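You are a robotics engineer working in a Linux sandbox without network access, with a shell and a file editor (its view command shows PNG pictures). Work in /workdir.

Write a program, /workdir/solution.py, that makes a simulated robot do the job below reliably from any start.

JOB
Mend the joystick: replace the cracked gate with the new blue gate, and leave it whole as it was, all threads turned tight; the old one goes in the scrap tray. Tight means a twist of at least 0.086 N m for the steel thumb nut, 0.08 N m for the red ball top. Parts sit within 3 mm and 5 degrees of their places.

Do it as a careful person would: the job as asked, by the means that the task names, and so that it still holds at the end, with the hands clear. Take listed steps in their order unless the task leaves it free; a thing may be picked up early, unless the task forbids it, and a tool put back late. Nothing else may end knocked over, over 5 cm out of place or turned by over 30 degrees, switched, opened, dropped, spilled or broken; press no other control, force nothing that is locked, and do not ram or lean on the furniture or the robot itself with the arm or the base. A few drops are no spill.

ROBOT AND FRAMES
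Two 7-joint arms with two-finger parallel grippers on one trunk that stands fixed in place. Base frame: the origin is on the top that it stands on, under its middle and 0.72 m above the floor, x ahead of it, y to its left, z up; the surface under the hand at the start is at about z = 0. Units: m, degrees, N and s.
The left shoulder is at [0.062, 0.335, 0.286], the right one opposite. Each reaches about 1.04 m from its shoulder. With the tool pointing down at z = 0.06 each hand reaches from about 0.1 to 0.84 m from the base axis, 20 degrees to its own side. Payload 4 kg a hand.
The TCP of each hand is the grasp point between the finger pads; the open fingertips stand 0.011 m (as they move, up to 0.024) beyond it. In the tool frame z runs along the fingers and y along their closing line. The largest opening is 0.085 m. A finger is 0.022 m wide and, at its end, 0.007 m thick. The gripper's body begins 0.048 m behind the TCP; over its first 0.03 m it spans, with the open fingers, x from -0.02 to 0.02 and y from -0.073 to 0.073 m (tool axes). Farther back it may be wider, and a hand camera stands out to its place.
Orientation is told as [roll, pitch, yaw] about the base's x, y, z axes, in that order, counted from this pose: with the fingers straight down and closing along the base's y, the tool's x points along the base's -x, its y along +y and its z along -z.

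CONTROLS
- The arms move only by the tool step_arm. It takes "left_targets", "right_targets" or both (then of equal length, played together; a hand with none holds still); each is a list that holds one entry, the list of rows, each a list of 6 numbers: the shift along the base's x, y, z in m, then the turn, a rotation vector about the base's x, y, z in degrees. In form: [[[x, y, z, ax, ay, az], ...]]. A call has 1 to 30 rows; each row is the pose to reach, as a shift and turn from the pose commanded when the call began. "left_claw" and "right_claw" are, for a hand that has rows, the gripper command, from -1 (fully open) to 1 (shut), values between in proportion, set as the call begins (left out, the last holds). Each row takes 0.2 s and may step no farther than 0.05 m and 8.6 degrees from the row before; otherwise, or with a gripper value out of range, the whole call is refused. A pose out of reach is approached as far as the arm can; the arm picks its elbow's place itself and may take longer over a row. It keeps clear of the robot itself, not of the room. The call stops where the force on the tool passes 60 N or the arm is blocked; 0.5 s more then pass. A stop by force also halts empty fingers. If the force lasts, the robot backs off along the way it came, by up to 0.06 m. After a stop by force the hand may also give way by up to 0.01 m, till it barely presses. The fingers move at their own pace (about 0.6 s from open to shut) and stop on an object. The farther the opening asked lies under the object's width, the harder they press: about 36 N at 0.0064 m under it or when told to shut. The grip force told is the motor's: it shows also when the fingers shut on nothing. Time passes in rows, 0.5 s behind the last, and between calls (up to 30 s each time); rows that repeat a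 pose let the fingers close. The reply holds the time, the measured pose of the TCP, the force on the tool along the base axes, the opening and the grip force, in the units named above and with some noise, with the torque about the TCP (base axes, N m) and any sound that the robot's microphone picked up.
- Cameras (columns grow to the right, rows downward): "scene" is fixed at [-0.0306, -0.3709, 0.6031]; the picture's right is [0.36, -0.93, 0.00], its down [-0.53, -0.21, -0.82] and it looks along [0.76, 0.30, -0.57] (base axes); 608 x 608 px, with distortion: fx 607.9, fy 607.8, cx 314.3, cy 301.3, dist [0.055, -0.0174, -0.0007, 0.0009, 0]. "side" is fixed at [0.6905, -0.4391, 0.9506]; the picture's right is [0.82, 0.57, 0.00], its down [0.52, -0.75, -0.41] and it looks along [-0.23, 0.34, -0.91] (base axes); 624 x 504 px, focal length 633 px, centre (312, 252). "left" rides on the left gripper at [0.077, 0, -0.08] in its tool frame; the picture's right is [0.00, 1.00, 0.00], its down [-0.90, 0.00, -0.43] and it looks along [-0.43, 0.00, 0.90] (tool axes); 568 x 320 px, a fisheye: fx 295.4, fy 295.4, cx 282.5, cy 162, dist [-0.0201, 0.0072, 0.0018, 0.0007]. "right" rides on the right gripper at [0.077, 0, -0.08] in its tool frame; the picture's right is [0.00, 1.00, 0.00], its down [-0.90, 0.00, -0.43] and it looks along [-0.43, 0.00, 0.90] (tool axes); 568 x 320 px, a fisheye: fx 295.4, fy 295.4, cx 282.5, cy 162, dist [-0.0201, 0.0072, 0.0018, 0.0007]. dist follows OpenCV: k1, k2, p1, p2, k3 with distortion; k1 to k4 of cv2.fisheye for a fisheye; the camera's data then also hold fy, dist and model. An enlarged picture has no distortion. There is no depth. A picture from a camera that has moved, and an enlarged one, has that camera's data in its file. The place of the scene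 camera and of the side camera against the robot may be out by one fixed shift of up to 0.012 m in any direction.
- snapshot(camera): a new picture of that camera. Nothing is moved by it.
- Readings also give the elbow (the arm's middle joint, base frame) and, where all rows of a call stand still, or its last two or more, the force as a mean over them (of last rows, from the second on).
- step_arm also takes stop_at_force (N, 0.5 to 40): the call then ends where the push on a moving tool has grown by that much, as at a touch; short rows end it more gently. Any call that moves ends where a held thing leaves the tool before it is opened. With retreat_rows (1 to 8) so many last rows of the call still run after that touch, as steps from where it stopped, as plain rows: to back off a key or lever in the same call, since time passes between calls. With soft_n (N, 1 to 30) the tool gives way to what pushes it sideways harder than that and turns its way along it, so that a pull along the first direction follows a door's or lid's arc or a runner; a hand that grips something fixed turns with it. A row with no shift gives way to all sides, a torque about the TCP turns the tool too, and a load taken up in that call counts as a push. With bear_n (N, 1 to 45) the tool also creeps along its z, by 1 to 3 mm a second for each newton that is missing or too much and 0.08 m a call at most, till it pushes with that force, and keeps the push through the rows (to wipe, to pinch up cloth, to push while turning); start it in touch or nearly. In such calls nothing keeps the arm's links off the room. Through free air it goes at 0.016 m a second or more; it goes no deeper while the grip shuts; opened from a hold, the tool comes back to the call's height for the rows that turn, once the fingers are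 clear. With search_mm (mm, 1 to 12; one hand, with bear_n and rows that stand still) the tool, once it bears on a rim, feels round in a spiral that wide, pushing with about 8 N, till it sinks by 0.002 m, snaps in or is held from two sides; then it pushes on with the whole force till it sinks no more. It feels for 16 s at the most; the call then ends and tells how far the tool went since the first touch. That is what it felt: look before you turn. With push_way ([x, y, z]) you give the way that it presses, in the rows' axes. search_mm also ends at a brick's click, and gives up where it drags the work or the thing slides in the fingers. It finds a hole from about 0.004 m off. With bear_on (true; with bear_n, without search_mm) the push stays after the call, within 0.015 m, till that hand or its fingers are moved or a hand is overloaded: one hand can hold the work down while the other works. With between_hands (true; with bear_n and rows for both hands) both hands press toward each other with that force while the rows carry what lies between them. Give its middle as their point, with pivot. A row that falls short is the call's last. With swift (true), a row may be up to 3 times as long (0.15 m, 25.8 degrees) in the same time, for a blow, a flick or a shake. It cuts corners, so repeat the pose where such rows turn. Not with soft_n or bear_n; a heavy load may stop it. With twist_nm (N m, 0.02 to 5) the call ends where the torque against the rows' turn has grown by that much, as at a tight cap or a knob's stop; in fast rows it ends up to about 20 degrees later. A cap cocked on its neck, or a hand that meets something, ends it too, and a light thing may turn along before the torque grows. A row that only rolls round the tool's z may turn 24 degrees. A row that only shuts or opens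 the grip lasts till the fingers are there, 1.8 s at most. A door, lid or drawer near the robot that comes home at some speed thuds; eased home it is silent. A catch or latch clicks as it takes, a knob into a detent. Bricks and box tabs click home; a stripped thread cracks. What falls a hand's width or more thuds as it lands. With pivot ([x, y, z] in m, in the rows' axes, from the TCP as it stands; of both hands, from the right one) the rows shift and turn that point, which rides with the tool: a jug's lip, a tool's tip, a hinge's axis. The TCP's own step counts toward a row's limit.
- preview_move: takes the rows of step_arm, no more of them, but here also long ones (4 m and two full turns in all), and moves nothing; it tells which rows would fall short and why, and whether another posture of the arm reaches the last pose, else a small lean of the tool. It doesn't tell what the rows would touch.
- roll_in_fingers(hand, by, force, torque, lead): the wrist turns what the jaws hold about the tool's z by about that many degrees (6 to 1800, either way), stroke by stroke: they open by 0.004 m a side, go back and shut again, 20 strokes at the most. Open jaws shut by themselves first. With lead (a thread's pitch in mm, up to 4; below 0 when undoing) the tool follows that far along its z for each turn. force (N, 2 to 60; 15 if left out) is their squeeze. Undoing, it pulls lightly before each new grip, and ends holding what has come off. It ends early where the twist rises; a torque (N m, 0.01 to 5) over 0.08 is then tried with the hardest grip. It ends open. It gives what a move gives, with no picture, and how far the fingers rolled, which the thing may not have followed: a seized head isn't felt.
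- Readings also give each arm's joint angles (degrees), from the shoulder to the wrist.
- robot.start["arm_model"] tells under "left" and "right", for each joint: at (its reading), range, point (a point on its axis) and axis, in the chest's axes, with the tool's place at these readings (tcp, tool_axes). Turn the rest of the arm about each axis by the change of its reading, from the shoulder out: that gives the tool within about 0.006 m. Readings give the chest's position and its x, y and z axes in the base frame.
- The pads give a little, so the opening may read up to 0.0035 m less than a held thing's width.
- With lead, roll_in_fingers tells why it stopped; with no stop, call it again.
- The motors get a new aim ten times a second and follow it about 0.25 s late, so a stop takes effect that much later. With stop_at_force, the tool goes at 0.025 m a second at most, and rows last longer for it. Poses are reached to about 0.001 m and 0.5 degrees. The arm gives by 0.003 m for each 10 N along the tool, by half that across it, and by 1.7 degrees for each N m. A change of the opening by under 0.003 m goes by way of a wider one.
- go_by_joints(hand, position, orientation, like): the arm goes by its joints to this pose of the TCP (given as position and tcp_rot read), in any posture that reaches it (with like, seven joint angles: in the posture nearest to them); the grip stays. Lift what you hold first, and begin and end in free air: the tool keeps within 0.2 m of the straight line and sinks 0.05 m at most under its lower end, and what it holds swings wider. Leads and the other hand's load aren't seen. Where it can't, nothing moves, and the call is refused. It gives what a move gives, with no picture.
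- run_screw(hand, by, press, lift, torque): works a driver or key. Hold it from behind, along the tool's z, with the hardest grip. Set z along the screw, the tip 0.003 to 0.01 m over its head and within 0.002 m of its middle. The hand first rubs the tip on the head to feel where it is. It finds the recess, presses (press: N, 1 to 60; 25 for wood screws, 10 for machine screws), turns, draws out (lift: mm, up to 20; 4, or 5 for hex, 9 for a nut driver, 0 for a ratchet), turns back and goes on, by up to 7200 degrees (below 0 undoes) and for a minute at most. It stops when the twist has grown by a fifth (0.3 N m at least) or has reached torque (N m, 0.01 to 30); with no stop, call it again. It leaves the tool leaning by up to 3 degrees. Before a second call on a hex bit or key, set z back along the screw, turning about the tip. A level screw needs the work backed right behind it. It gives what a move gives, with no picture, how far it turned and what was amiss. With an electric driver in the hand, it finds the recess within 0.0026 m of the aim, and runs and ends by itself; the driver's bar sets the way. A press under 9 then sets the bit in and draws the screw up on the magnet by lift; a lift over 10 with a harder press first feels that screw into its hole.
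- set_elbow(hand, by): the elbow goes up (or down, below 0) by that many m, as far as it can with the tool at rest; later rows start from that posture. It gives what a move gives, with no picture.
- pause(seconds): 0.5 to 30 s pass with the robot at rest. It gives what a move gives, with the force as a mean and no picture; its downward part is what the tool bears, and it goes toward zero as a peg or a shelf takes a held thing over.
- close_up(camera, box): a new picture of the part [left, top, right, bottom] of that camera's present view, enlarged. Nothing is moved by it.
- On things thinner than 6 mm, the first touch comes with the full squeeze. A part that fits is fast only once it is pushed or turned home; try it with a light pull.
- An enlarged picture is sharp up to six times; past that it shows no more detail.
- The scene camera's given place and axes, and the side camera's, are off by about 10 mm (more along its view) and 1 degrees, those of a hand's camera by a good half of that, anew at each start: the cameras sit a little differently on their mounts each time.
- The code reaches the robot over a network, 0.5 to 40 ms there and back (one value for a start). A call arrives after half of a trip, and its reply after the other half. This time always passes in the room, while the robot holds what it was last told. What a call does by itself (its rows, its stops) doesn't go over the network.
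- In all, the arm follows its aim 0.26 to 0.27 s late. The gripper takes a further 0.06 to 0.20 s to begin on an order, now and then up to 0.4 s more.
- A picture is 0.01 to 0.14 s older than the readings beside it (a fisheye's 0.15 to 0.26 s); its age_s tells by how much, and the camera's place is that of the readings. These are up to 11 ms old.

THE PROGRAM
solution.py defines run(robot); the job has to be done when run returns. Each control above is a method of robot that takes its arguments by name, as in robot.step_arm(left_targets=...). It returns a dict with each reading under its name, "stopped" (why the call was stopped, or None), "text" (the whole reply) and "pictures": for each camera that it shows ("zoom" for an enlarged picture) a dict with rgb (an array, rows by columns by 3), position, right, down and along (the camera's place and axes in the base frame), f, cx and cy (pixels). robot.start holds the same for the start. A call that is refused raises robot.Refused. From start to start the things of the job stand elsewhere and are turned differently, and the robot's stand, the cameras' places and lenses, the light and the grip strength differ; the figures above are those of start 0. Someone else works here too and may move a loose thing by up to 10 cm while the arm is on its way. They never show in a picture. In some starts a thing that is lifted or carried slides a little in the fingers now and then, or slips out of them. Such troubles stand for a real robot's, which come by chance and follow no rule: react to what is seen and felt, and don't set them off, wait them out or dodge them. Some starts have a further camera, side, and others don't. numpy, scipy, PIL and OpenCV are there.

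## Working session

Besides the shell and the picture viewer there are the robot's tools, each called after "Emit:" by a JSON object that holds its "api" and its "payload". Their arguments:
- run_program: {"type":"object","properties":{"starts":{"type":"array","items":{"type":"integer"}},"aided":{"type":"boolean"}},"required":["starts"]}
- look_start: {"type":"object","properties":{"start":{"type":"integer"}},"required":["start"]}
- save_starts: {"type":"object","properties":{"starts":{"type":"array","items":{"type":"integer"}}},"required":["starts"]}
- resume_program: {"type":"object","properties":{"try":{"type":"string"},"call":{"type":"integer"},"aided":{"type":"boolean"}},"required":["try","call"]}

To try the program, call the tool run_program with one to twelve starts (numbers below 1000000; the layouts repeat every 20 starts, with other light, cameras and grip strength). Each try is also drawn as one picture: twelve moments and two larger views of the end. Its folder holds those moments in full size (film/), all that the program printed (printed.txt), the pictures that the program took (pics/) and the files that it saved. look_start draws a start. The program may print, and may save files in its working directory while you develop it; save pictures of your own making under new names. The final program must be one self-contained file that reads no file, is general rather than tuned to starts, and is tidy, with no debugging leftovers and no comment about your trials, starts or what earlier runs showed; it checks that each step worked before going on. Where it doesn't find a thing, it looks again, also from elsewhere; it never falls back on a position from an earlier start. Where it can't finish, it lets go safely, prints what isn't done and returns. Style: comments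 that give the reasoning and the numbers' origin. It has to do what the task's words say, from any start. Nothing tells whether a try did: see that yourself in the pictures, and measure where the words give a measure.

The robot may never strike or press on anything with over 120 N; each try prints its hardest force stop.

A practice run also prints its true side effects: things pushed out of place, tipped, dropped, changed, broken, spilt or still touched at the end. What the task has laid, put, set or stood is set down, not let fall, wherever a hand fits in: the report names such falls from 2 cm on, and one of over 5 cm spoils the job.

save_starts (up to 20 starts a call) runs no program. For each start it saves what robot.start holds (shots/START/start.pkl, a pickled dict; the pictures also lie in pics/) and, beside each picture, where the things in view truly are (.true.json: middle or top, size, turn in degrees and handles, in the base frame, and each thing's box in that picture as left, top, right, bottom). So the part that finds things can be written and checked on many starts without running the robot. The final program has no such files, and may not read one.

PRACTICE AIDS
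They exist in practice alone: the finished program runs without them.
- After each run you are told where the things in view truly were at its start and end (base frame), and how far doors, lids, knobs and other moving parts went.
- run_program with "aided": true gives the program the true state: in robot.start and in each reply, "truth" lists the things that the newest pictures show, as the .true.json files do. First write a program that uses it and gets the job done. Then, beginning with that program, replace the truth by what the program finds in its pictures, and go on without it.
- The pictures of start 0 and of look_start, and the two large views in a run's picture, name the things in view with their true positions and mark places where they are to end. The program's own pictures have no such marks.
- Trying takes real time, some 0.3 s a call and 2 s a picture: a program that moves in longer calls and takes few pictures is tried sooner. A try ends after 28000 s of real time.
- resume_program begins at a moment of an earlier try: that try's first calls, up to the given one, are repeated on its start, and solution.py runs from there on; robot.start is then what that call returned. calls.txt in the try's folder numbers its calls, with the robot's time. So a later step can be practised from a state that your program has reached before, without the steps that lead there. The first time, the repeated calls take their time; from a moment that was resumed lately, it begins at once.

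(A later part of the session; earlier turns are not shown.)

View /tmp/a.png

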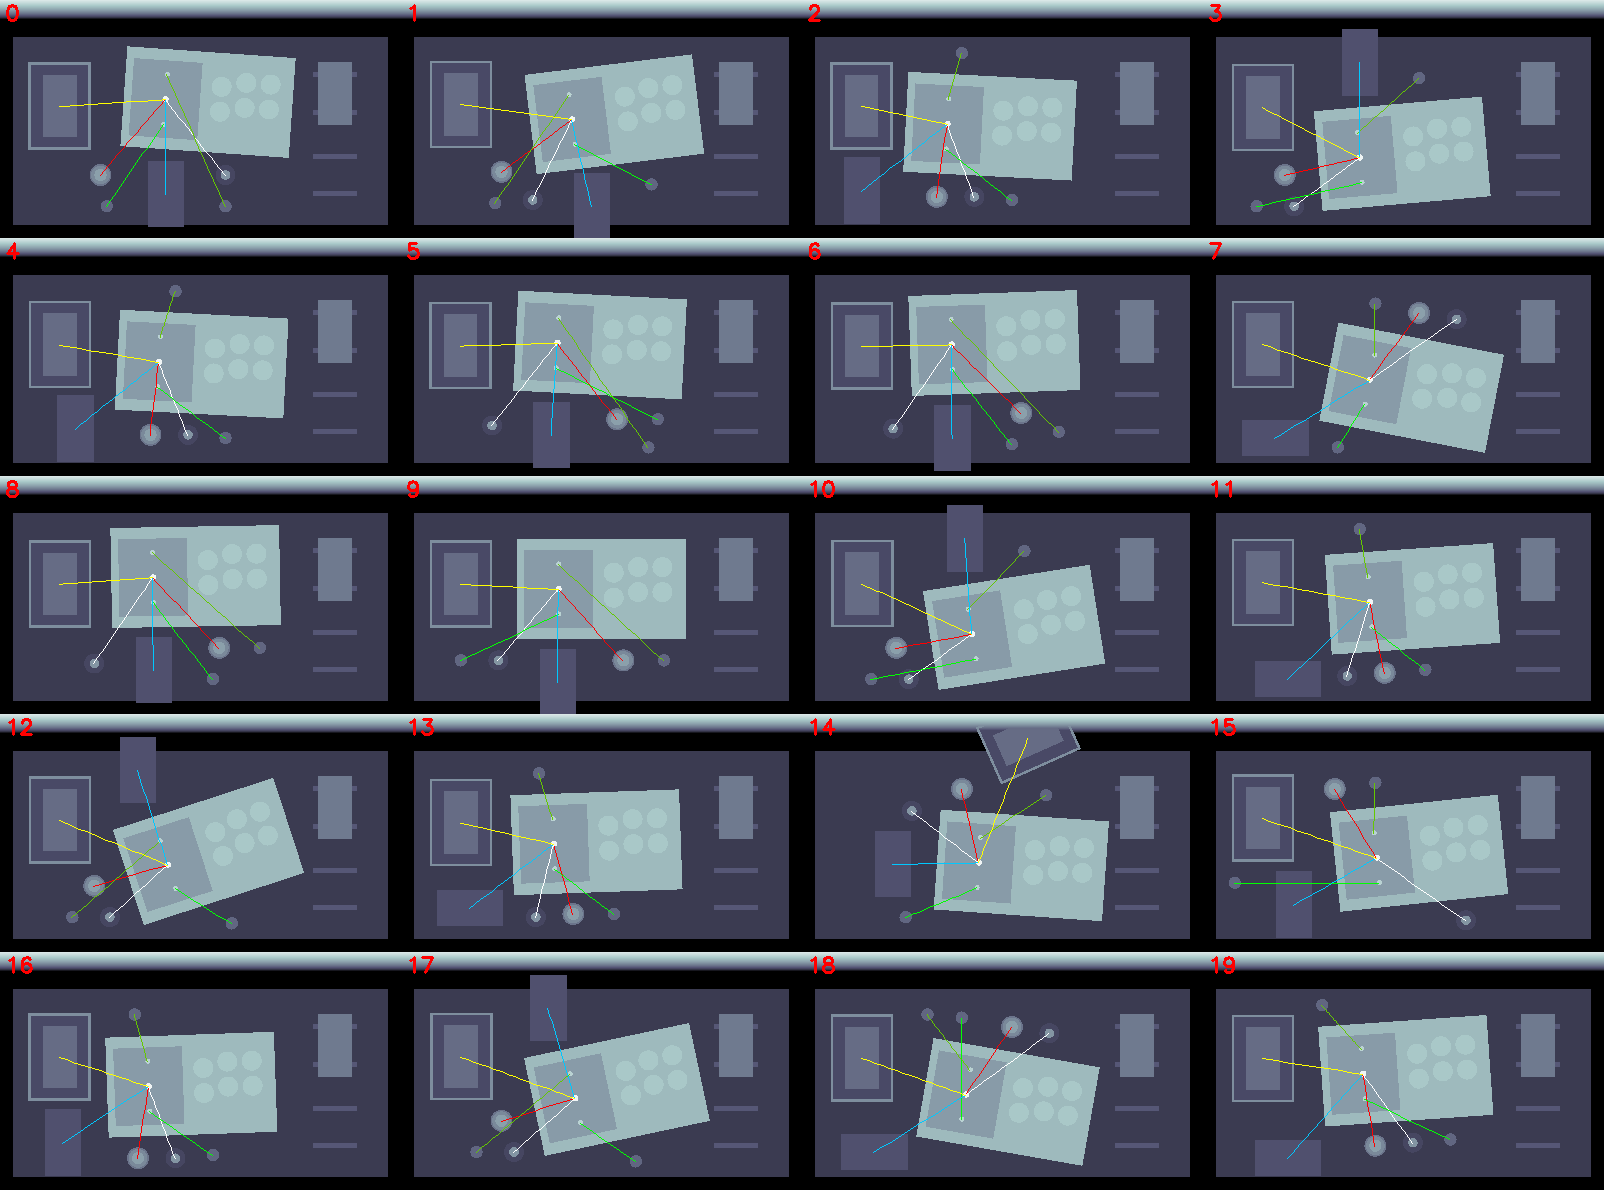

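```bash
cd /workdir && ls && wc -l dev/head.py dev/dbg.py dev/arm.py dev/see.py dev/things.py dev/fallen.py dev/bench.py dev/job.py && cat dev/mk.sh && cat dev/e5.py && ls runs | tail -30
```

```text
dev
dev_018
mont.py
pics
runs
shots
solution.py
start0
truth.py
   73 dev/head.py
   22 dev/dbg.py
  228 dev/arm.py
  221 dev/see.py
  318 dev/things.py
  121 dev/fallen.py
  194 dev/bench.py
  706 dev/job.py
 1883 total
# mk.sh [clean | extra.py]
cd /workdir
if [ "$1" = clean ]; then cat dev/head.py dev/arm.py dev/see.py dev/things.py dev/fallen.py dev/bench.py dev/job.py | grep -v '#DEV$' > solution.py
else cat dev/head.py dev/dbg.py dev/arm.py dev/see.py dev/things.py dev/fallen.py dev/bench.py dev/job.py $1 > solution.py; fi
python3 -c "import ast;ast.parse(open('solution.py').read())"


# ---- experiment: injected slips along real carries
import os as _os
_plan={'left':None,'done':{}}
_P=0.55
_play,_carry,_release=Arm.play,Job.carry,Job.release
def _iplay(self,rows,width=None,**o):
    if self.load and _plan['left'] is not None and 'stop_at_force' in o and width is None:
        rows=np.array(rows,float); cum=np.linalg.norm(np.diff(np.vstack([np.zeros(3),rows[:,:3]]),axis=0),axis=1).cumsum()
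        if cum[-1]>_plan['left']:
            k=max(1,int(np.searchsorted(cum,_plan['left']))); _plan['left']=None
            _play(self,rows[:k],None,**o); job=_plan['job']
            log('INJECT',job.held.name,'case',np.round(local(job.case,job.held_at)*1000),'z',round(job.held_at[2]*1000))
            _play(self,[np.zeros(6)],min(self.opening+0.02,FULL_OPENING)); self.wait(); self.wait()
            self.adopt_measured(); raise Unfinished('it slipped (injected)')
        _plan['left']-=cum[-1]
    return _play(self,rows,width,**o)
def _icarry(self,tcp,angles):
    import inspect
    if 'rng' not in _plan: _plan['rng']=np.random.default_rng(int(abs(self.mount[0])*1e9))
    rng=_plan['rng']; step=[f.function for f in inspect.stack() if f.function in('remove','fit','scrap')]
    key=(self.held.name,tuple(step)); _plan['job']=self
    if step and key not in _plan['done']:
        _plan['done'][key]=1
        if rng.random()<_P: _plan['left']=rng.uniform(0.003,np.linalg.norm((tcp-self.arm.aim)[:2])+0.11)
    return _carry(self,tcp,angles)
def _irelease(self):
    _plan['left']=None; return _release(self)
Arm.play,Job.carry,Job.release=_iplay,_icarry,_irelease
015_start127
015_start128
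015_start131
015_start132
015_start133
015_start134
015_start136
015_start138
015_start139
016_start140
016_start141
016_start143
016_start144
016_start145
016_start147
016_start151
016_start153
017_start160
017_start161
017_start162
017_start163
018_start200
018_start201
018_start202
018_start203
018_start204
018_start205
018_start206
018_start207
019_start204
```

```bash
cd /workdir && cat dev/head.py dev/dbg.py dev/arm.py
```

```text
"""Mend the joystick: take the stack apart, scrap the cracked gate, and rebuild it on the blue one.

The right arm does all of it, since the left one doesn't reach the shaft. Everything is found
with that hand's camera, whose mounting error is first measured on the joystick's own buttons.
Lengths are in metres and angles in degrees.
"""

import itertools
from contextlib import suppress
from functools import lru_cache, partial

import cv2
import numpy as np
from scipy.fft import fft2, ifft2
from scipy.ndimage import gaussian_filter, gaussian_filter1d, maximum_filter
from scipy.optimize import least_squares
from scipy.spatial.transform import Rotation as Rot

# The robot, from its data sheet and its arm model.
FULL_OPENING = 0.0853
SHOULDER = np.array([0.06, -0.33, 0.286])
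WRIST_BEHIND_TCP = 0.3095
WRIST_REACH = 0.3, 0.726  # from the shoulder, with the elbow well short of either end
CAMERA_AT, CAMERA_ALONG = np.array([0.077, 0, -0.08]), np.array([-0.43, 0, 0.903])

# The kit's dimensions. Heights count from the table top. The case's frame has its origin on the
# shaft, x towards the buttons and y along the studs; the board's has x along its length.
BOARD_Z, RAIL_Z, TRAY_WALL, WELL_Z, CASE_Z = 0.007, 0.015, 0.004, 0.037, 0.05
STUD_TOP_Z, SHAFT_TOP_Z = 0.064, 0.092
BUTTON_Z, BUTTON_RADIUS = 0.056, 0.013
BUTTONS = np.array([[x / 1000, y / 1000, BUTTON_Z] for x, y in
                    [(88, 26), (127, 35), (166, 35), (88, -14), (127, -5), (166, -5)]])
BUTTON_COLOURS = [(0.9, 0.1, 0.1), (0.9, 0.7, 0.1), (0.1, 0.6, 0.2)] + [(1, 1, 1)] * 3
STUDS = np.array([[0, -0.04], [0, 0.04]])
BALL_CENTRE_Z, BALL_RADIUS = 0.0975, 0.0175
NUT_TOP_Z, BORE_RADIUS = 0.065, 0.00285
THREAD_TURNS = 6  # from first bite to seat, for the nuts and the ball alike

# At this height of the TCP, fingertips and load pass 15 mm or more over the stack.
TRAVEL_Z = 0.155
# High over the middle of the work, with the camera looking nearly straight down.
HOME, HOME_ANGLES = np.array([0.6, -0.17, 0.38]), (-90, 20)
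# Parts are carried this low over what is in their way: a part that slips out then has no far
# fall, and one that has only slid down the pads (8 mm at the most) still passes.
CARRY_GAP = 0.012
# How far the hand can lean near the table before its camera, or its body, comes down on that.
LEANS = (-25, -15, 0, 15, 30, 45, 60)
LEAN_RANGE = LEANS[0], LEANS[-1]

# Parts of the hand camera's picture that are enlarged: its middle, and between the fingers.
MIDDLE, FINGERS = [164, 40, 404, 280], [164, 80, 404, 320]


class Unfinished(Exception):
    """A step did not work."""


class OutOfReach(Unfinished):
    """A move fell short, with nothing in its way."""


def wrap(angle, period=360.0):
    return (angle + period / 2) % period - period / 2


def unit(vector):
    return vector / max(np.linalg.norm(vector), 1e-12)


def up(height):
    return np.array([0.0, 0.0, height])


import pickle as _pickle, time as _time
_log=open('log.txt','w'); _n=[0]
def log(*a): _log.write(' '.join(map(str,a))+'\n'); _log.flush()
def _extra(r):
    return ' | '.join(l for l in r['text'].split('\n') if not l.startswith(('t:','left_','right_','chest','right joints allow','left joints allow'))).replace('(right hand): the force on the tool changed by as much as was asked','FORCE').replace("; the commanded pose now lies on the row's line, as far along as the tool got",'')
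_truth={}
def trace(a,rows,width,options):
    r=a.reply; h=a.side
    o={k:v for k,v in options.items() if 'claw' not in k} if isinstance(options,dict) else options
    m='' if rows is None else f"{len(rows)}x{np.round(rows[-1,:3]*1000,1).tolist()}{'/%.0f'%np.linalg.norm(rows[-1,3:]) if rows[-1,3:].any() else ''}"
    log(f"""  t={r['t']:.1f} {m} {'' if width is None else 'w%.1f'%(width*1000)} {o or ''} -> {np.round(a.position*1000,1).tolist()} {r[h+'_tcp_rot']} F={r.get(h+'_mean force',r[h+'_force'])} Tz={r[h+'_ft_torque'][2]} o={r[h+'_opening']*1000:.1f} g={r[h+'_finger_force']} j7={a.read("joint angles")[6]} j{np.round(a.read("joint angles")[[2,4,5]]).astype(int).tolist()}""",_extra(r))
    seen={}
    for t in r.get('truth',[]):
        if 'centre' not in t or 'shirt' in t['name']: continue
        k=t['name']; seen[k]=seen.get(k,0)+1; k+=str(seen[k]); v=(t['centre'],t.get('yaw'),t.get('tilt'))
        if _truth.get(k)!=v: log('        true',k,*v); _truth[k]=v
def keep(job,reply,box):
    import inspect as _i
    _n[0]+=1; n='p%03d_%s_%s'%(_n[0],_i.stack()[2].function,job.held.name.split()[0] if job.held else '')
    p=dict(reply['pictures']['right' if box is None else 'zoom']); cv2.imwrite(n+'.png',p.pop('rgb')[...,::-1]); arm=job.arm
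    p.update(tcp=arm.position,rot=arm.read('tcp_rot'),truth=reply.get('truth'),opening=arm.opening,mount=job.mount,case=job.case,held=job.held and job.held.name,grasp=job.grasp,bench={t.name:(t.at,t.yaw,t.rot.as_quat(),getattr(t,"on_stack",0),getattr(t,"astray",0)) for t in [job.board,job.tray,*job.parts]})
    _pickle.dump(p,open(n+'.pkl','wb')); log('  pic',n)
# --------------------------------------------------------------------------- the arm

def attitude(yaw, lean=0.0, bank=0.0):
    """Turn from the fingers-down pose. A lean turns about the fingers' closing line and, if
    positive, raises the camera's side of the hand; a bank tips that line itself."""
    return Rot.from_euler("yxz", [lean, bank, yaw], degrees=True)


def angles_of(rot):
    return rot.as_euler("yxz", degrees=True)[[2, 0, 1]]


def turn_in_hand(tilt, skew):
    """A held part's attitude against the hand's. Its width lies along the closing line."""
    return attitude(0, -tilt) * attitude(90 + skew)


def tool_axes(rot):
    return rot.as_matrix() @ np.diag([-1.0, 1.0, -1.0])


def tip_length(width):
    """How far the fingertips stand beyond the TCP: 11 mm when open, 24 mm when shut.

    In between they swing on links of 57.5 mm that start 37 mm out of line."""
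    return 0.011 + np.sqrt(0.0575 ** 2 - (0.037 - (FULL_OPENING - width) / 2) ** 2) - 0.044


@lru_cache
def hand_shape(width):
    """Points all over the hand, counted from the TCP in the fingers-down pose."""
    tips, pads = -tip_length(width), width / 2
    boxes = [((-0.011, pads, tips), (0.011, pads + 0.008, tips + 0.022), 0.008),  # pads
             ((-0.011, pads, tips + 0.022), (0.011, pads + 0.015, tips + 0.03), 0.008),  # their backs
             ((-0.014, pads, tips + 0.03), (0.014, pads + 0.022, tips + 0.04), 0.008),  # knuckles
             ((-0.02, pads, tips + 0.04), (0.02, pads + 0.036, 0.048), 0.008),  # links
             ((-0.02, 0, 0.048), (0.02, 0.073, 0.078), 0.008),  # body
             ((-0.1, 0, 0.055), (-0.02, 0.025, 0.11), 0.01),  # camera
             ((-0.06, 0, 0.078), (0.06, 0.06, WRIST_BEHIND_TCP), 0.02)]  # wrist
    half = np.array([point for low, high, spacing in boxes for point in itertools.product(
        *(np.linspace(a, b, int(np.ceil((b - a) / spacing)) + 1) for a, b in zip(low, high)))])
    return np.concatenate([half, half * [1, -1, 1]])


def tcp_for_tips(point, angles, width):
    """The TCP's place that puts the fingertips at a point; of leaning ones, their low corner."""
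    return point - tool_axes(attitude(*angles)) @ [-0.011 * np.sign(angles[1]), 0, tip_length(width)]


def tcp_for_view(point, angles):
    """The TCP's place at travel height from which a point is in the middle of the picture."""
    axes = tool_axes(attitude(*angles))
    eye, along = axes @ CAMERA_AT, axes @ CAMERA_ALONG
    return point - eye - along * (point[2] - TRAVEL_Z - eye[2]) / along[2]


def within_reach(tcp, angles):
    """Fingers that point more than 30 degrees back at the robot would put joint 6 at its end."""
    back = attitude(*angles).apply(up(1))
    to_wrist = tcp + WRIST_BEHIND_TCP * back - SHOULDER
    span = np.linalg.norm(to_wrist, axis=-1)
    return (WRIST_REACH[0] < span) & (span < WRIST_REACH[1]) & (to_wrist[..., :2] @ back[:2] < span / 2)


def can_come_down_on(tcp, angles):
    return within_reach(tcp, angles) and within_reach(np.array([*tcp[:2], TRAVEL_Z]), angles)


def outward_yaw(point):
    """The yaw that turns the camera away from the shoulder. Joint 7 is then in mid range."""
    return np.degrees(np.arctan2(point[1] - SHOULDER[1], point[0] - SHOULDER[0])) - 180


def wrist_yaw(yaw, point):
    """The same direction, told within the one turn that joint 7 has at that point."""
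    return outward_yaw(point) + wrap(yaw - outward_yaw(point))


class Arm:
    """Absolute moves for one arm. Rows count from the commanded pose, so that is tracked here.

    The yaw is kept unwrapped, because joint 7 has ends and the short way round may be barred."""

    def __init__(self, robot, side):
        self.robot, self.side = robot, side
        self.reply = robot.start
        self.yaw, self.tilts = self.read("tcp_rot")[2], np.zeros(2)  # the tilts are lean and bank
        self.load = None  # the width of what the fingers hold
        self.adopt_measured()

    def read(self, name):
        return np.array(self.reply[f"{self.side}_{name}"], float)

    @property
    def position(self):
        return self.read("position")

    @property
    def rot(self):
        return Rot.from_euler("xyz", self.read("tcp_rot"), degrees=True)

    @property
    def opening(self):
        return float(self.read("opening"))

    def adopt_measured(self):
        self.aim, self.aim_rot, self.landings = self.position, self.rot, 1
        self.yaw += wrap(angles_of(self.rot)[0] - self.yaw)

    def note_landing(self):
        """In free air a move ends about 0.6 mm from its aim, anew each time. So the mean of the
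        landings since the last contact tells where the commanded pose really is."""
        self.landings = min(self.landings + 1, 12)
        self.aim = self.aim + (self.position - self.aim) / self.landings

    def check_load(self):
        # The pads give by up to 3.5 mm; fingers that are further shut have lost their load.
        if self.load and self.opening < self.load - 0.004:
            self.load = None
            raise Unfinished("it slipped out of the fingers")

    def play(self, rows, width=None, **options):
        """One step_arm call; True if it ran to its last row."""
        rows = np.array(rows, float)
        if width is not None:
            options[f"{self.side}_claw"] = float(np.clip(1 - 2 * width / FULL_OPENING, -1, 1))
            self.load = None
        self.reply = self.robot.step_arm(**{f"{self.side}_targets": [rows.tolist()]}, **options)
        trace(self, rows, width, options)  #DEV
        whole = not self.reply["stopped"] and "out of reach" not in self.reply["text"]
        shift, turn = rows[-1, :3], rows[-1, 3:]
        if whole:
            self.aim = self.aim + shift
            self.aim_rot = Rot.from_rotvec(turn, degrees=True) * self.aim_rot
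        elif "on the row's line" in self.reply["text"] and not turn.any():
            self.aim = self.aim + unit(shift) * (unit(shift) @ (self.position - self.aim))
            self.landings = 0
        else:
            self.adopt_measured()
        if "bear_n" in options:
            self.aim[2], self.landings = self.position[2], 0
        self.check_load()
        return whole

    def move(self, to, angles=None, width=None, via=(), step=0.04, rest=0, **options):
        """Straight to a place, by way of any poses (place and three angles) given as via. Without
        angles the hand keeps its attitude. With stop_at_force it returns False at a touch; any
        other move that ends early is a failure."""
        poses, turning = [np.array([*self.aim, self.yaw, *self.tilts])], angles is not None
        offset = attitude(*poses[0][3:]).inv() * self.aim_rot
        for stop in [*via, np.array([*to, *([*angles, 0][:3] if turning else poses[0][3:])])]:
            # 7.5 degrees a row leave room under the limit of 8.6 for righting a small offset.
            change = stop - poses[-1]
            count = max(1, np.linalg.norm(change[:3]) / step, np.abs(change[3:]).sum() / 7.5,
                        np.degrees(offset.magnitude()) * turning / (len(via) + 1))
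            poses += list(np.linspace(poses[-1], stop, int(np.ceil(count)) + 1)[1:])
        last = len(poses) - 1
        for indices in np.array_split(np.arange(1, last + 1), np.ceil(last / 26)):
            rows = []
            for i in indices:
                turn = attitude(*poses[i][3:]) * offset ** (1 - i / last) * self.aim_rot.inv()
                rows.append([*(poses[i][:3] - self.aim), *turn.as_rotvec(degrees=True) * turning])
            # Wherever the call may be cut short, the yaw is within half a turn of its middle row's.
            self.yaw, whole = poses[indices[len(indices) // 2]][3], False
            try:
                whole = self.play(rows + rows[-1:] * rest, width, **options)
            finally:
                if whole:
                    self.yaw, self.tilts = poses[indices[-1]][3], poses[indices[-1]][4:]
                elif turning:
                    self.adopt_measured()
                    self.tilts = angles_of(self.rot)[1:]
            if not whole:
                if "stop_at_force" in options:
                    return False
                if self.reply["stopped"]:
                    raise Unfinished(f"the arm stopped short ({self.reply['stopped']})")
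                raise OutOfReach("the arm does not reach there")
        return True

    def feel_to(self, to, force=4, step=0.005):
        """Slowly to a place; False where something is touched on the way. The forces stay under
        the 5 N or so at which the case begins to slide."""
        return self.move(to, step=step, stop_at_force=force)

    def roll(self, degrees, pace=23.0, **options):
        """Turn about the fingers' axis, clockwise from above if positive; returns the angle made."""
        begin, count = self.yaw, max(1, int(np.ceil(abs(degrees) / pace)))
        for steps in np.array_split(np.full(count, degrees / count), np.ceil(count / 30)):
            axis, yaw, wrist = tool_axes(self.aim_rot)[:, 2], self.yaw, self.read("joint angles")[6]
            self.yaw -= steps.sum()
            whole = False
            try:
                whole = self.play([[0, 0, 0, *(axis * angle)] for angle in steps.cumsum()], **options)
            finally:
                if not whole:
                    # Joint 7 tells roughly how far the hand got, the tool's yaw then exactly.
                    rough = yaw + self.read("joint angles")[6] - wrist
                    self.yaw = rough + wrap(self.read("tcp_rot")[2] - rough)
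            if not whole:
                break
        return begin - self.yaw

    def fingers(self, width):
        self.play([np.zeros(6)], width)

    def wait(self):
        self.reply = self.robot.pause(seconds=0.5)
        self.check_load()

    def is_twisted(self):
        """Leaning far can flip the wrist over, or swing the elbow aside. Joint 7 of an upright
        hand is then not where its yaw would put it, and comes to its end too early."""
        expected = self.yaw - outward_yaw(self.position)
        return np.abs(self.tilts).max() < 25 and abs(self.read("joint angles")[6] - expected) > 45

    def go_home(self):
        """Go by the joints into the elbow-up posture."""
        outward = outward_yaw(HOME)
        self.reply = self.robot.go_by_joints(
            hand=self.side, position=HOME.tolist(),
            orientation=attitude(*HOME_ANGLES).as_euler("xyz", degrees=True).tolist(),
            like=[outward + 180, 35.0, 0.0, 65.0, 0.0, 80.0, HOME_ANGLES[0] - outward])
        trace(self, None, None, "joints")  #DEV
        self.yaw, self.tilts = HOME_ANGLES[0], np.array([HOME_ANGLES[1], 0])
        self.adopt_measured()
```

```bash
cd /workdir && cat dev/see.py dev/fallen.py
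```

```text
# --------------------------------------------------------------------------- pictures

class View:
    """One picture of the hand's camera, with the geometry that relates it to the room."""

    def __init__(self, picture, mount):
        self.picture = picture
        self.rgb = picture["rgb"].astype(np.float32)
        self.focal = np.array([picture["f"], picture.get("fy", picture["f"])])
        self.middle = np.array([picture["cx"], picture["cy"]])
        self.fisheye = picture["dist"] if picture.get("model") == "fisheye" else None
        u, _, vt = np.linalg.svd(np.column_stack([picture[k] for k in ("right", "down", "along")]))
        self.given_axes = u @ vt
        self.remount(mount)

    def remount(self, mount):
        """Correct the given camera pose by a shift and a turn, both in the camera's own axes."""
        self.eye = self.picture["position"] + self.given_axes @ mount[:3]
        self.axes = self.given_axes @ Rot.from_rotvec(mount[3:]).as_matrix()

    def project(self, points):
        q = (np.asarray(points) - self.eye) @ self.axes
        if self.fisheye is None:
            return q[..., :2] / q[..., 2:] * self.focal + self.middle
        radius = np.hypot(q[..., 0], q[..., 1]) + 1e-12
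        angle = np.arctan2(radius, q[..., 2])
        bent = angle * np.polyval([*self.fisheye[::-1], 1], angle ** 2)
        return q[..., :2] * (bent / radius)[..., None] * self.focal + self.middle

    def sample(self, points):
        """The colours seen at a grid of points; black outside the picture."""
        pixels = self.project(points).astype(np.float32)
        return cv2.remap(self.rgb, pixels[..., 0], pixels[..., 1], cv2.INTER_LINEAR)

    def pixels_per_metre(self, point):
        return self.focal[0] / np.linalg.norm(point - self.eye)

    def ball_outline(self, centre, radius):
        """The circle on a sphere along which the lines of sight graze it."""
        sight = centre - self.eye
        share = radius / np.linalg.norm(sight)
        across = unit(np.cross(self.axes[:, 1], sight))
        ring = np.outer(RING[:, 0], across) + np.outer(RING[:, 1], np.cross(across, unit(sight)))
        return centre - sight * share ** 2 + radius * np.sqrt(1 - share ** 2) * ring


RING = np.array([[np.cos(a), np.sin(a), 0] for a in np.linspace(0, 2 * np.pi, 48, endpoint=False)])


def place(pose, points):
    """Points given in the frame of a level pose (x, y, yaw), in the base frame."""
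    return attitude(pose[2]).apply(points) + [pose[0], pose[1], 0]


def local(pose, points):
    """The other way round: the x and the y of points in the frame of a level pose."""
    spun = ((points[..., :2] - pose[:2]) @ [1, 1j]) * np.exp(-1j * np.radians(pose[2]))
    return np.array([spun.real, spun.imag])


def grid(centre, half, z, cell):
    """Points on a level plane: x grows with the column, y with the row."""
    xs, ys = (c + np.arange(-h, h + cell / 2, cell) for c, h in zip(centre, half))
    return np.stack([*np.meshgrid(xs, ys), np.full((len(ys), len(xs)), z)], axis=-1)


def outward(outline):
    """The outward normals of a closed curve."""
    tangents = np.roll(outline, -1, axis=0) - np.roll(outline, 1, axis=0)
    normals = tangents[:, ::-1] * [1, -1] / np.linalg.norm(tangents, axis=1, keepdims=True)
    return normals * np.sign(np.sum((outline - outline.mean(axis=0)) * normals))


def edge_offsets(image, curve, reach):
    """For each point of a closed curve: its outward normal, how far along it the edge lies, and
    how steep that is. A plain image must fall outwards; a colour image may change any way."""
    normals, steps = outward(curve), np.arange(-reach - 3, reach + 3.01, 0.25)
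    probes = (curve[:, None] + normals[:, None] * steps[:, None]).astype(np.float32)
    profiles = cv2.remap(image, probes[..., 0], probes[..., 1], cv2.INTER_LINEAR,
                         borderMode=cv2.BORDER_REPLICATE)
    slopes = gaussian_filter1d(profiles, 3, order=1, axis=1)[:, 11:-11] * 4
    slopes = -slopes if slopes.ndim == 2 else np.linalg.norm(slopes, axis=2)
    rows, best = np.arange(len(curve)), slopes[:, 1:-1].argmax(axis=1) + 1
    before, peak, after = (slopes[rows, best + i] for i in (-1, 0, 1))
    vertex = np.clip((before - after) / np.minimum(before - 2 * peak + after, -1e-9), -2, 2) / 8
    inside = ((curve > 2) & (curve < np.array(image.shape[1::-1]) - 3)).all(axis=1)
    return normals, steps[11:-11][best] + vertex, peak * inside


def fit_outline(draw, guess, spread, reaches, close=0.6):
    """Fit parameters so that the curves which draw() returns, as (image, pixels), lie on edges.

    Spread is how far each parameter is expected to be off, reaches are the search widths in
    pixels, round by round. Returns the parameters and the share of points that agree."""
    guess, spread = np.array(guess, float), np.array(spread, float)
    x = guess.copy()
    for reach in reaches:
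        curves = draw(x)
        found = [edge_offsets(image, curve, reach) for image, curve in curves]
        normals, offsets, steep = (np.concatenate(column) for column in zip(*found))
        pixels = np.concatenate([curve for _, curve in curves])
        moved = [np.concatenate([curve for _, curve in draw(x + nudge / 100)])
                 for nudge in np.diag(spread)]
        slope = np.column_stack([((m - pixels) * normals).sum(axis=1) * 100 for m in moved])
        seen = steep > max(1.0, 0.15 * np.percentile(steep, 75))  # grain alone gives about 1
        weights = seen.astype(float)
        for _ in range(8):
            weighted = slope.T * weights
            step = np.linalg.solve(weighted @ slope + 0.25 * np.eye(len(x)),
                                   weighted @ offsets + 0.25 * (guess - x) / spread)
            misses = np.abs(offsets - slope @ step)
            scale = max(0.15, 1.5 * np.median(misses[seen])) if seen.any() else 1.0
            weights = seen / (1 + (misses / scale) ** 2)
        x += step * spread
    return x, float(np.mean(seen & (misses < close)))


def find_disc(view, image, outline, reaches):
    """The pixel at the middle of a round mark near this outline, or None if it isn't clear."""
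    curve = view.project(outline)
    middle = view.project(outline.mean(axis=0))
    x, share = fit_outline(lambda x: [(image, middle + x[:2] + (curve - middle) * x[2])],
                           [0, 0, 1], [5, 5, 0.2], reaches)
    return middle + x[:2] if share > 0.8 and abs(x[2] - 1) < 0.2 else None


def edge_field(image):
    """The directions of an image's edges as complex numbers. Doubled angles ignore which side is
    brighter; weak edges count less, strong ones alike."""
    gy, gx = np.gradient(gaussian_filter(image, (0.8, 0.8, 0)), axis=(0, 1))
    return ((gx + 1j * gy) ** 2).sum(axis=2) / ((gx ** 2 + gy ** 2).sum(axis=2) + 4.0 ** 2)


# Tints are in per cent of the brightness, so that shade doesn't move an edge. The 30 keeps the
# grain in black places from counting as colour.

def redness(rgb):
    return 100 * (rgb[..., 0] - rgb[..., 1:].max(axis=-1)) / (rgb.max(axis=-1) + 30)


def blueness(rgb):
    return 100 * (rgb[..., 2] - rgb[..., 0]) / (rgb.max(axis=-1) + 30)


def yellowness(rgb):
    return 100 * (rgb[..., :2].min(axis=-1) - rgb[..., 2]) / (rgb.max(axis=-1) + 30)


def best_match(image, stamp, turns):
    """Where and how turned a stamp fits a level image best: score, column, row, turn."""
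    size = len(stamp)
    padded = cv2.copyMakeBorder(image, *[size // 2] * 4, cv2.BORDER_REPLICATE)
    best = (-1.0, 0, 0, 0.0)
    for turn in turns:
        spin = cv2.getRotationMatrix2D((size // 2, size // 2), -turn, 1)
        scores = cv2.matchTemplate(padded, cv2.warpAffine(stamp, spin, (size, size)),
                                   cv2.TM_CCOEFF_NORMED)
        _, score, _, (column, row) = cv2.minMaxLoc(scores)
        best = max(best, (score, column, row, float(turn)))
    return best


# --------------------------------------------------------------------------- the case

def spot_case(view, around, half):
    """A rough pose of the case from the pattern of its six buttons, or None."""
    cell, middle = 0.002, BUTTONS.mean(axis=0) * [1, 1, 0]
    marks = grid(middle, (0.064, 0.064), BUTTON_Z, cell)
    stamp = np.zeros(marks.shape, np.float32)
    for button, colour in zip(BUTTONS, BUTTON_COLOURS):
        stamp[np.linalg.norm(marks - button, axis=-1) < BUTTON_RADIUS] = colour
    points = grid(around, half, BUTTON_Z, cell)
    # Only what stands out of its surroundings is kept, so that the pale board doesn't count.
    image = cv2.morphologyEx(view.sample(points), cv2.MORPH_TOPHAT, np.ones((19, 19), np.uint8))
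    score, column, row, turn = best_match(image, stamp, range(-180, 180, 4))
    if score < 0.5:
        return None
    return np.array([*(points[row, column] - attitude(turn).apply(middle))[:2], turn])


def see_buttons(view, pose, reach):
    """Pairs of a button's place on the case and the pixel where it is seen."""
    bright, pairs = view.rgb.max(axis=2), []
    for button in BUTTONS:
        outline = place(pose, button + BUTTON_RADIUS * RING)
        wide = reach * view.pixels_per_metre(outline[0])
        pixel = find_disc(view, bright, outline, [max(wide, 2), max(wide / 2, 2), 1.5])
        if pixel is not None:
            pairs.append((button, pixel))
    return pairs


def see_stack(view, pose):
    """The same for the ball and the nuts' bores, which tie the buttons to the shaft."""
    ball = np.array([0, 0, BALL_CENTRE_Z])
    marks = [(ball, redness(view.rgb), view.ball_outline(place(pose, ball), BALL_RADIUS), 4)]
    for stud in STUDS:
        bore = np.array([*stud, NUT_TOP_Z])
        marks.append((bore, -view.rgb.max(axis=2), place(pose, bore + BORE_RADIUS * RING), 2))
    pairs = [(point, find_disc(view, image, outline, [reach, 1.5]))
             for point, image, outline, reach in marks]
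    return [(point, pixel) for point, pixel in pairs if pixel is not None]


def adjust(sightings, pose, mount, free_mount):
    """Bundle adjustment of the case's pose, and of the camera's mount if that is free, over
    (view, pairs). Returns pose, mount and the typical miss in pixels."""
    def misses(x):
        errors = []
        for view, pairs in sightings:
            view.remount(x[3:] if free_mount else mount)
            points, pixels = map(np.array, zip(*pairs))
            errors.append((view.project(place(x[:3], points)) - pixels).ravel())
        return np.concatenate(errors)

    guess = np.concatenate([pose, mount if free_mount else []])
    scale = np.array([0.001, 0.001, 0.5] + [0.001] * 3 + [0.005] * 3)[:len(guess)]
    x = least_squares(misses, guess, loss="soft_l1", f_scale=0.2, x_scale=scale).x
    return x[:3], x[3:] if free_mount else mount, float(np.percentile(np.abs(misses(x)), 80))


# --------------------------------------------------------------------------- fallen parts

def edge_weights(along, says):
    """For edges that run along these complex directions: what to multiply an edge field by to get
    their agreement with it. Each direction gets the same say, or any straight lines would fit."""
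    doubled = -(along / abs(along)) ** 2
    first = np.atleast_2d(doubled)[0]
    weights = says / np.outer(first, first.conj()).real.clip(0).sum(axis=1)
    return doubled.conj() * weights / weights.sum()


def rough_poses(part, views, around, has_room):
    """Middles and attitudes that fit several views best, within 128 cells round a point.

    The views are laid onto one level plane after another; at the part's own height they agree."""
    cell, found = 0.001 if part.round else 0.002, []
    levels = np.array([grid(around, (63.5 * cell,) * 2, z, cell) for z in np.arange(0.008, 0.11, 4 * cell)])
    spectra = fft2(np.array([[edge_field(view.sample(points)) for view in views] for points in levels],
                            np.complex64))
    possible = has_room(levels)
    for rot in part.attitudes():
        stamps = np.zeros(spectra.shape[1:], np.complex64)
        for view, stamp in zip(views, stamps):
            sight = unit(view.eye - [*around, 0.04])
            *edges, says = part.showing_edges(rot.inv().apply(sight))
            spots, along = ((v - np.outer(v[:, 2], sight / sight[2])) @ [1, 1j, 0]
                            for v in map(rot.apply, edges))
            spots = np.round(spots / cell)
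            # Of two attitudes that fit alike, the one that explains more edges is the likelier.
            np.add.at(stamp, (spots.imag.astype(int), spots.real.astype(int)),
                      edge_weights(along, says).conj() * len(spots) ** 0.3)
        scores = ifft2((spectra * fft2(stamps).conj()).sum(axis=1)).real * possible
        for _ in range(3):
            level, row, column = np.unravel_index(scores.argmax(), scores.shape)
            found.append((scores[level, row, column], levels[level, row, column], rot))
            scores[:, max(row - 10, 0):row + 10, max(column - 10, 0):column + 10] = 0
    kept = []
    for _, middle, rot in sorted(found, key=lambda entry: -entry[0]):
        rivals = [other for at, other in kept if np.linalg.norm((at - middle)[:2]) < 0.012]
        if len(kept) < 20 and len(rivals) < 6 and all((r.inv() * rot).apply(up(1))[2] < 0.9 for r in rivals):
            kept.append((middle, rot))
    return kept


def refine_pose(part, views, fields, middle, rot):
    """Improve a pose by the cross-entropy method: try 150 near it, and go on from the best 15.
    Returns its rank, its agreement with the views' edges (up to 1), its middle and its attitude."""
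    spread = np.array([0.0012, 0.0012, 0.002, 8, 8, 8] if part.round else [0.002, 0.002, 0.004, 5, 5, 2])
    random, scatter = np.random.default_rng(0), np.diag(spread ** 2)
    for _ in range(12):
        trials = random.multivariate_normal(np.zeros(6), scatter, 150)
        turns = (Rot.from_rotvec(trials[:, 3:], degrees=True) * rot).inv().as_matrix()
        scores, count = 0, 0
        for view, field in zip(views, fields):
            points, ways, says = part.showing_edges(rot.inv().apply(unit(view.eye - middle)))
            pixels, ahead = (view.project(middle + trials[:, None, :3] + p @ turns)
                             for p in (points, points + 0.0001 * ways))
            seen = cv2.remap(field, pixels.astype(np.float32), None, cv2.INTER_LINEAR) @ [1, 1j]
            scores += (seen * edge_weights((ahead - pixels) @ [1, 1j], says)).real.sum(axis=1) / len(views)
            count += len(points)
        best = trials[np.argsort(-scores)[:15]]
        scatter = 0.4 * scatter + 0.6 * best.T @ best / len(best)
        middle, rot = middle + best[:, :3].mean(axis=0), Rot.from_rotvec(best[:, 3:].mean(axis=0), degrees=True) * rot
    return scores.max() * count ** 0.3, scores.max(), middle, rot


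def fallen_poses(part, views, around, has_room):
    """How the part may lie near a point, the likeliest first: (agreement, place, attitude) each."""
    fields = [edge_field(1.5 * cv2.GaussianBlur(view.rgb, (0, 0), 0.8)) for view in views]
    fields = [np.dstack([field.real, field.imag]).astype(np.float32) for field in fields]
    fits = [refine_pose(part, views, fields, *pose) for pose in rough_poses(part, views, around[:2], has_room)]
    poses = [(agreement, middle - rot.apply(part.middle), rot)
             for _, agreement, middle, rot in sorted(fits, key=lambda fit: -fit[0])]
    return [pose for pose in poses if any(part.has_its_colour(view, *pose[1:]) for view in views)]


def pinches_on_plate(part):
    """Square to its sides, anywhere along them, and with the tips flush with its underside."""
    for turn in (-90, 90):
        yaw, slant, bank = angles_of(part.rot * attitude(turn))
        for lean in {np.clip(slant, *LEAN_RANGE), *LEANS}:
            tilt, angles = wrap(lean - slant), (yaw, lean, bank)
            corner = attitude(*angles).apply([-0.011 * np.sign(round(tilt)), 0, tip_length(part.width)])
            for shift, less in itertools.product(np.linspace(-0.036, 0.036, 25), (0, 0.0015)):
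                if LEAN_RANGE[0] <= tilt <= LEAN_RANGE[1]:
                    tcp = part.at + part.rot.apply([0, shift, part.hold + less]) + corner
                    yield 30 * abs(shift) + 300 * less + 0.01 * abs(tilt), tcp, angles, tilt, part.width


def pinches_on_round(part, square):
    """With the closing line across its axis, the hand can stand it up by leaning as much as it is
    tilted in the hand. Any other pinch can't, but may get it out of a narrow place."""
    for yaw, lean in itertools.product(square + np.arange(-180, 180, 7.5), LEANS):
        x, y, z = attitude(-yaw).apply(part.rot.apply(up(1)))
        tilt, angles = wrap(lean - np.degrees(np.arctan2(x, z))), (yaw, lean, 0)
        if abs(y) < 0.15 or isinstance(part, Ball):
            # From beyond its side, the sleeve's flange is in the way to its tube.
            width, _, low, high = max(part.solid) if abs(tilt) > 100 else part.solid[0]
            waist = part.at + part.rot.apply(up(max((low + high) / 2, high - 0.009)))
            cost = 0.05 * max(abs(tilt - np.clip(tilt, *LEAN_RANGE)) - 10, 0) + 3 * abs(y)
        elif lean in (0, 30):
            width = round(2 * abs((attitude(-yaw) * part.rot).apply(part.shape() - part.middle)[:, 1]).max(), 3)
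            waist, tilt, cost = part.at + part.rot.apply(part.middle), lean, 7 + 100 * width
        else:
            continue
        axes = attitude(*angles).as_matrix()
        for depth, risk in ((0.009, 0), (0.006, 0.3), (0.003, 3)):  # of the tips beyond its waist
            for aside in np.linspace(-0.008, 0.008, 9):
                tcp = waist + axes @ [aside, 0, tip_length(width) - depth]
                yield cost + risk + 200 * abs(aside) + 0.005 * abs(tilt), tcp, angles, tilt, width


def pinches(part, square):
    """Ways to hold a part as it lies, as (tcp, angles, tilt in the hand, width), the cheapest first.
    The costs favour what stands it upright, then a deep hold near its middle, then little leaning.
    Among the yaws are those square to the case, since only these fit the gaps in its well."""
    ways = pinches_on_round(part, square) if part.round else pinches_on_plate(part)
    return [way[1:] for way in sorted(
        ways, key=lambda way: way[0] + 0.01 * abs(way[2][1]) + 0.001 * abs(wrap(way[2][0] + 90)))]
```

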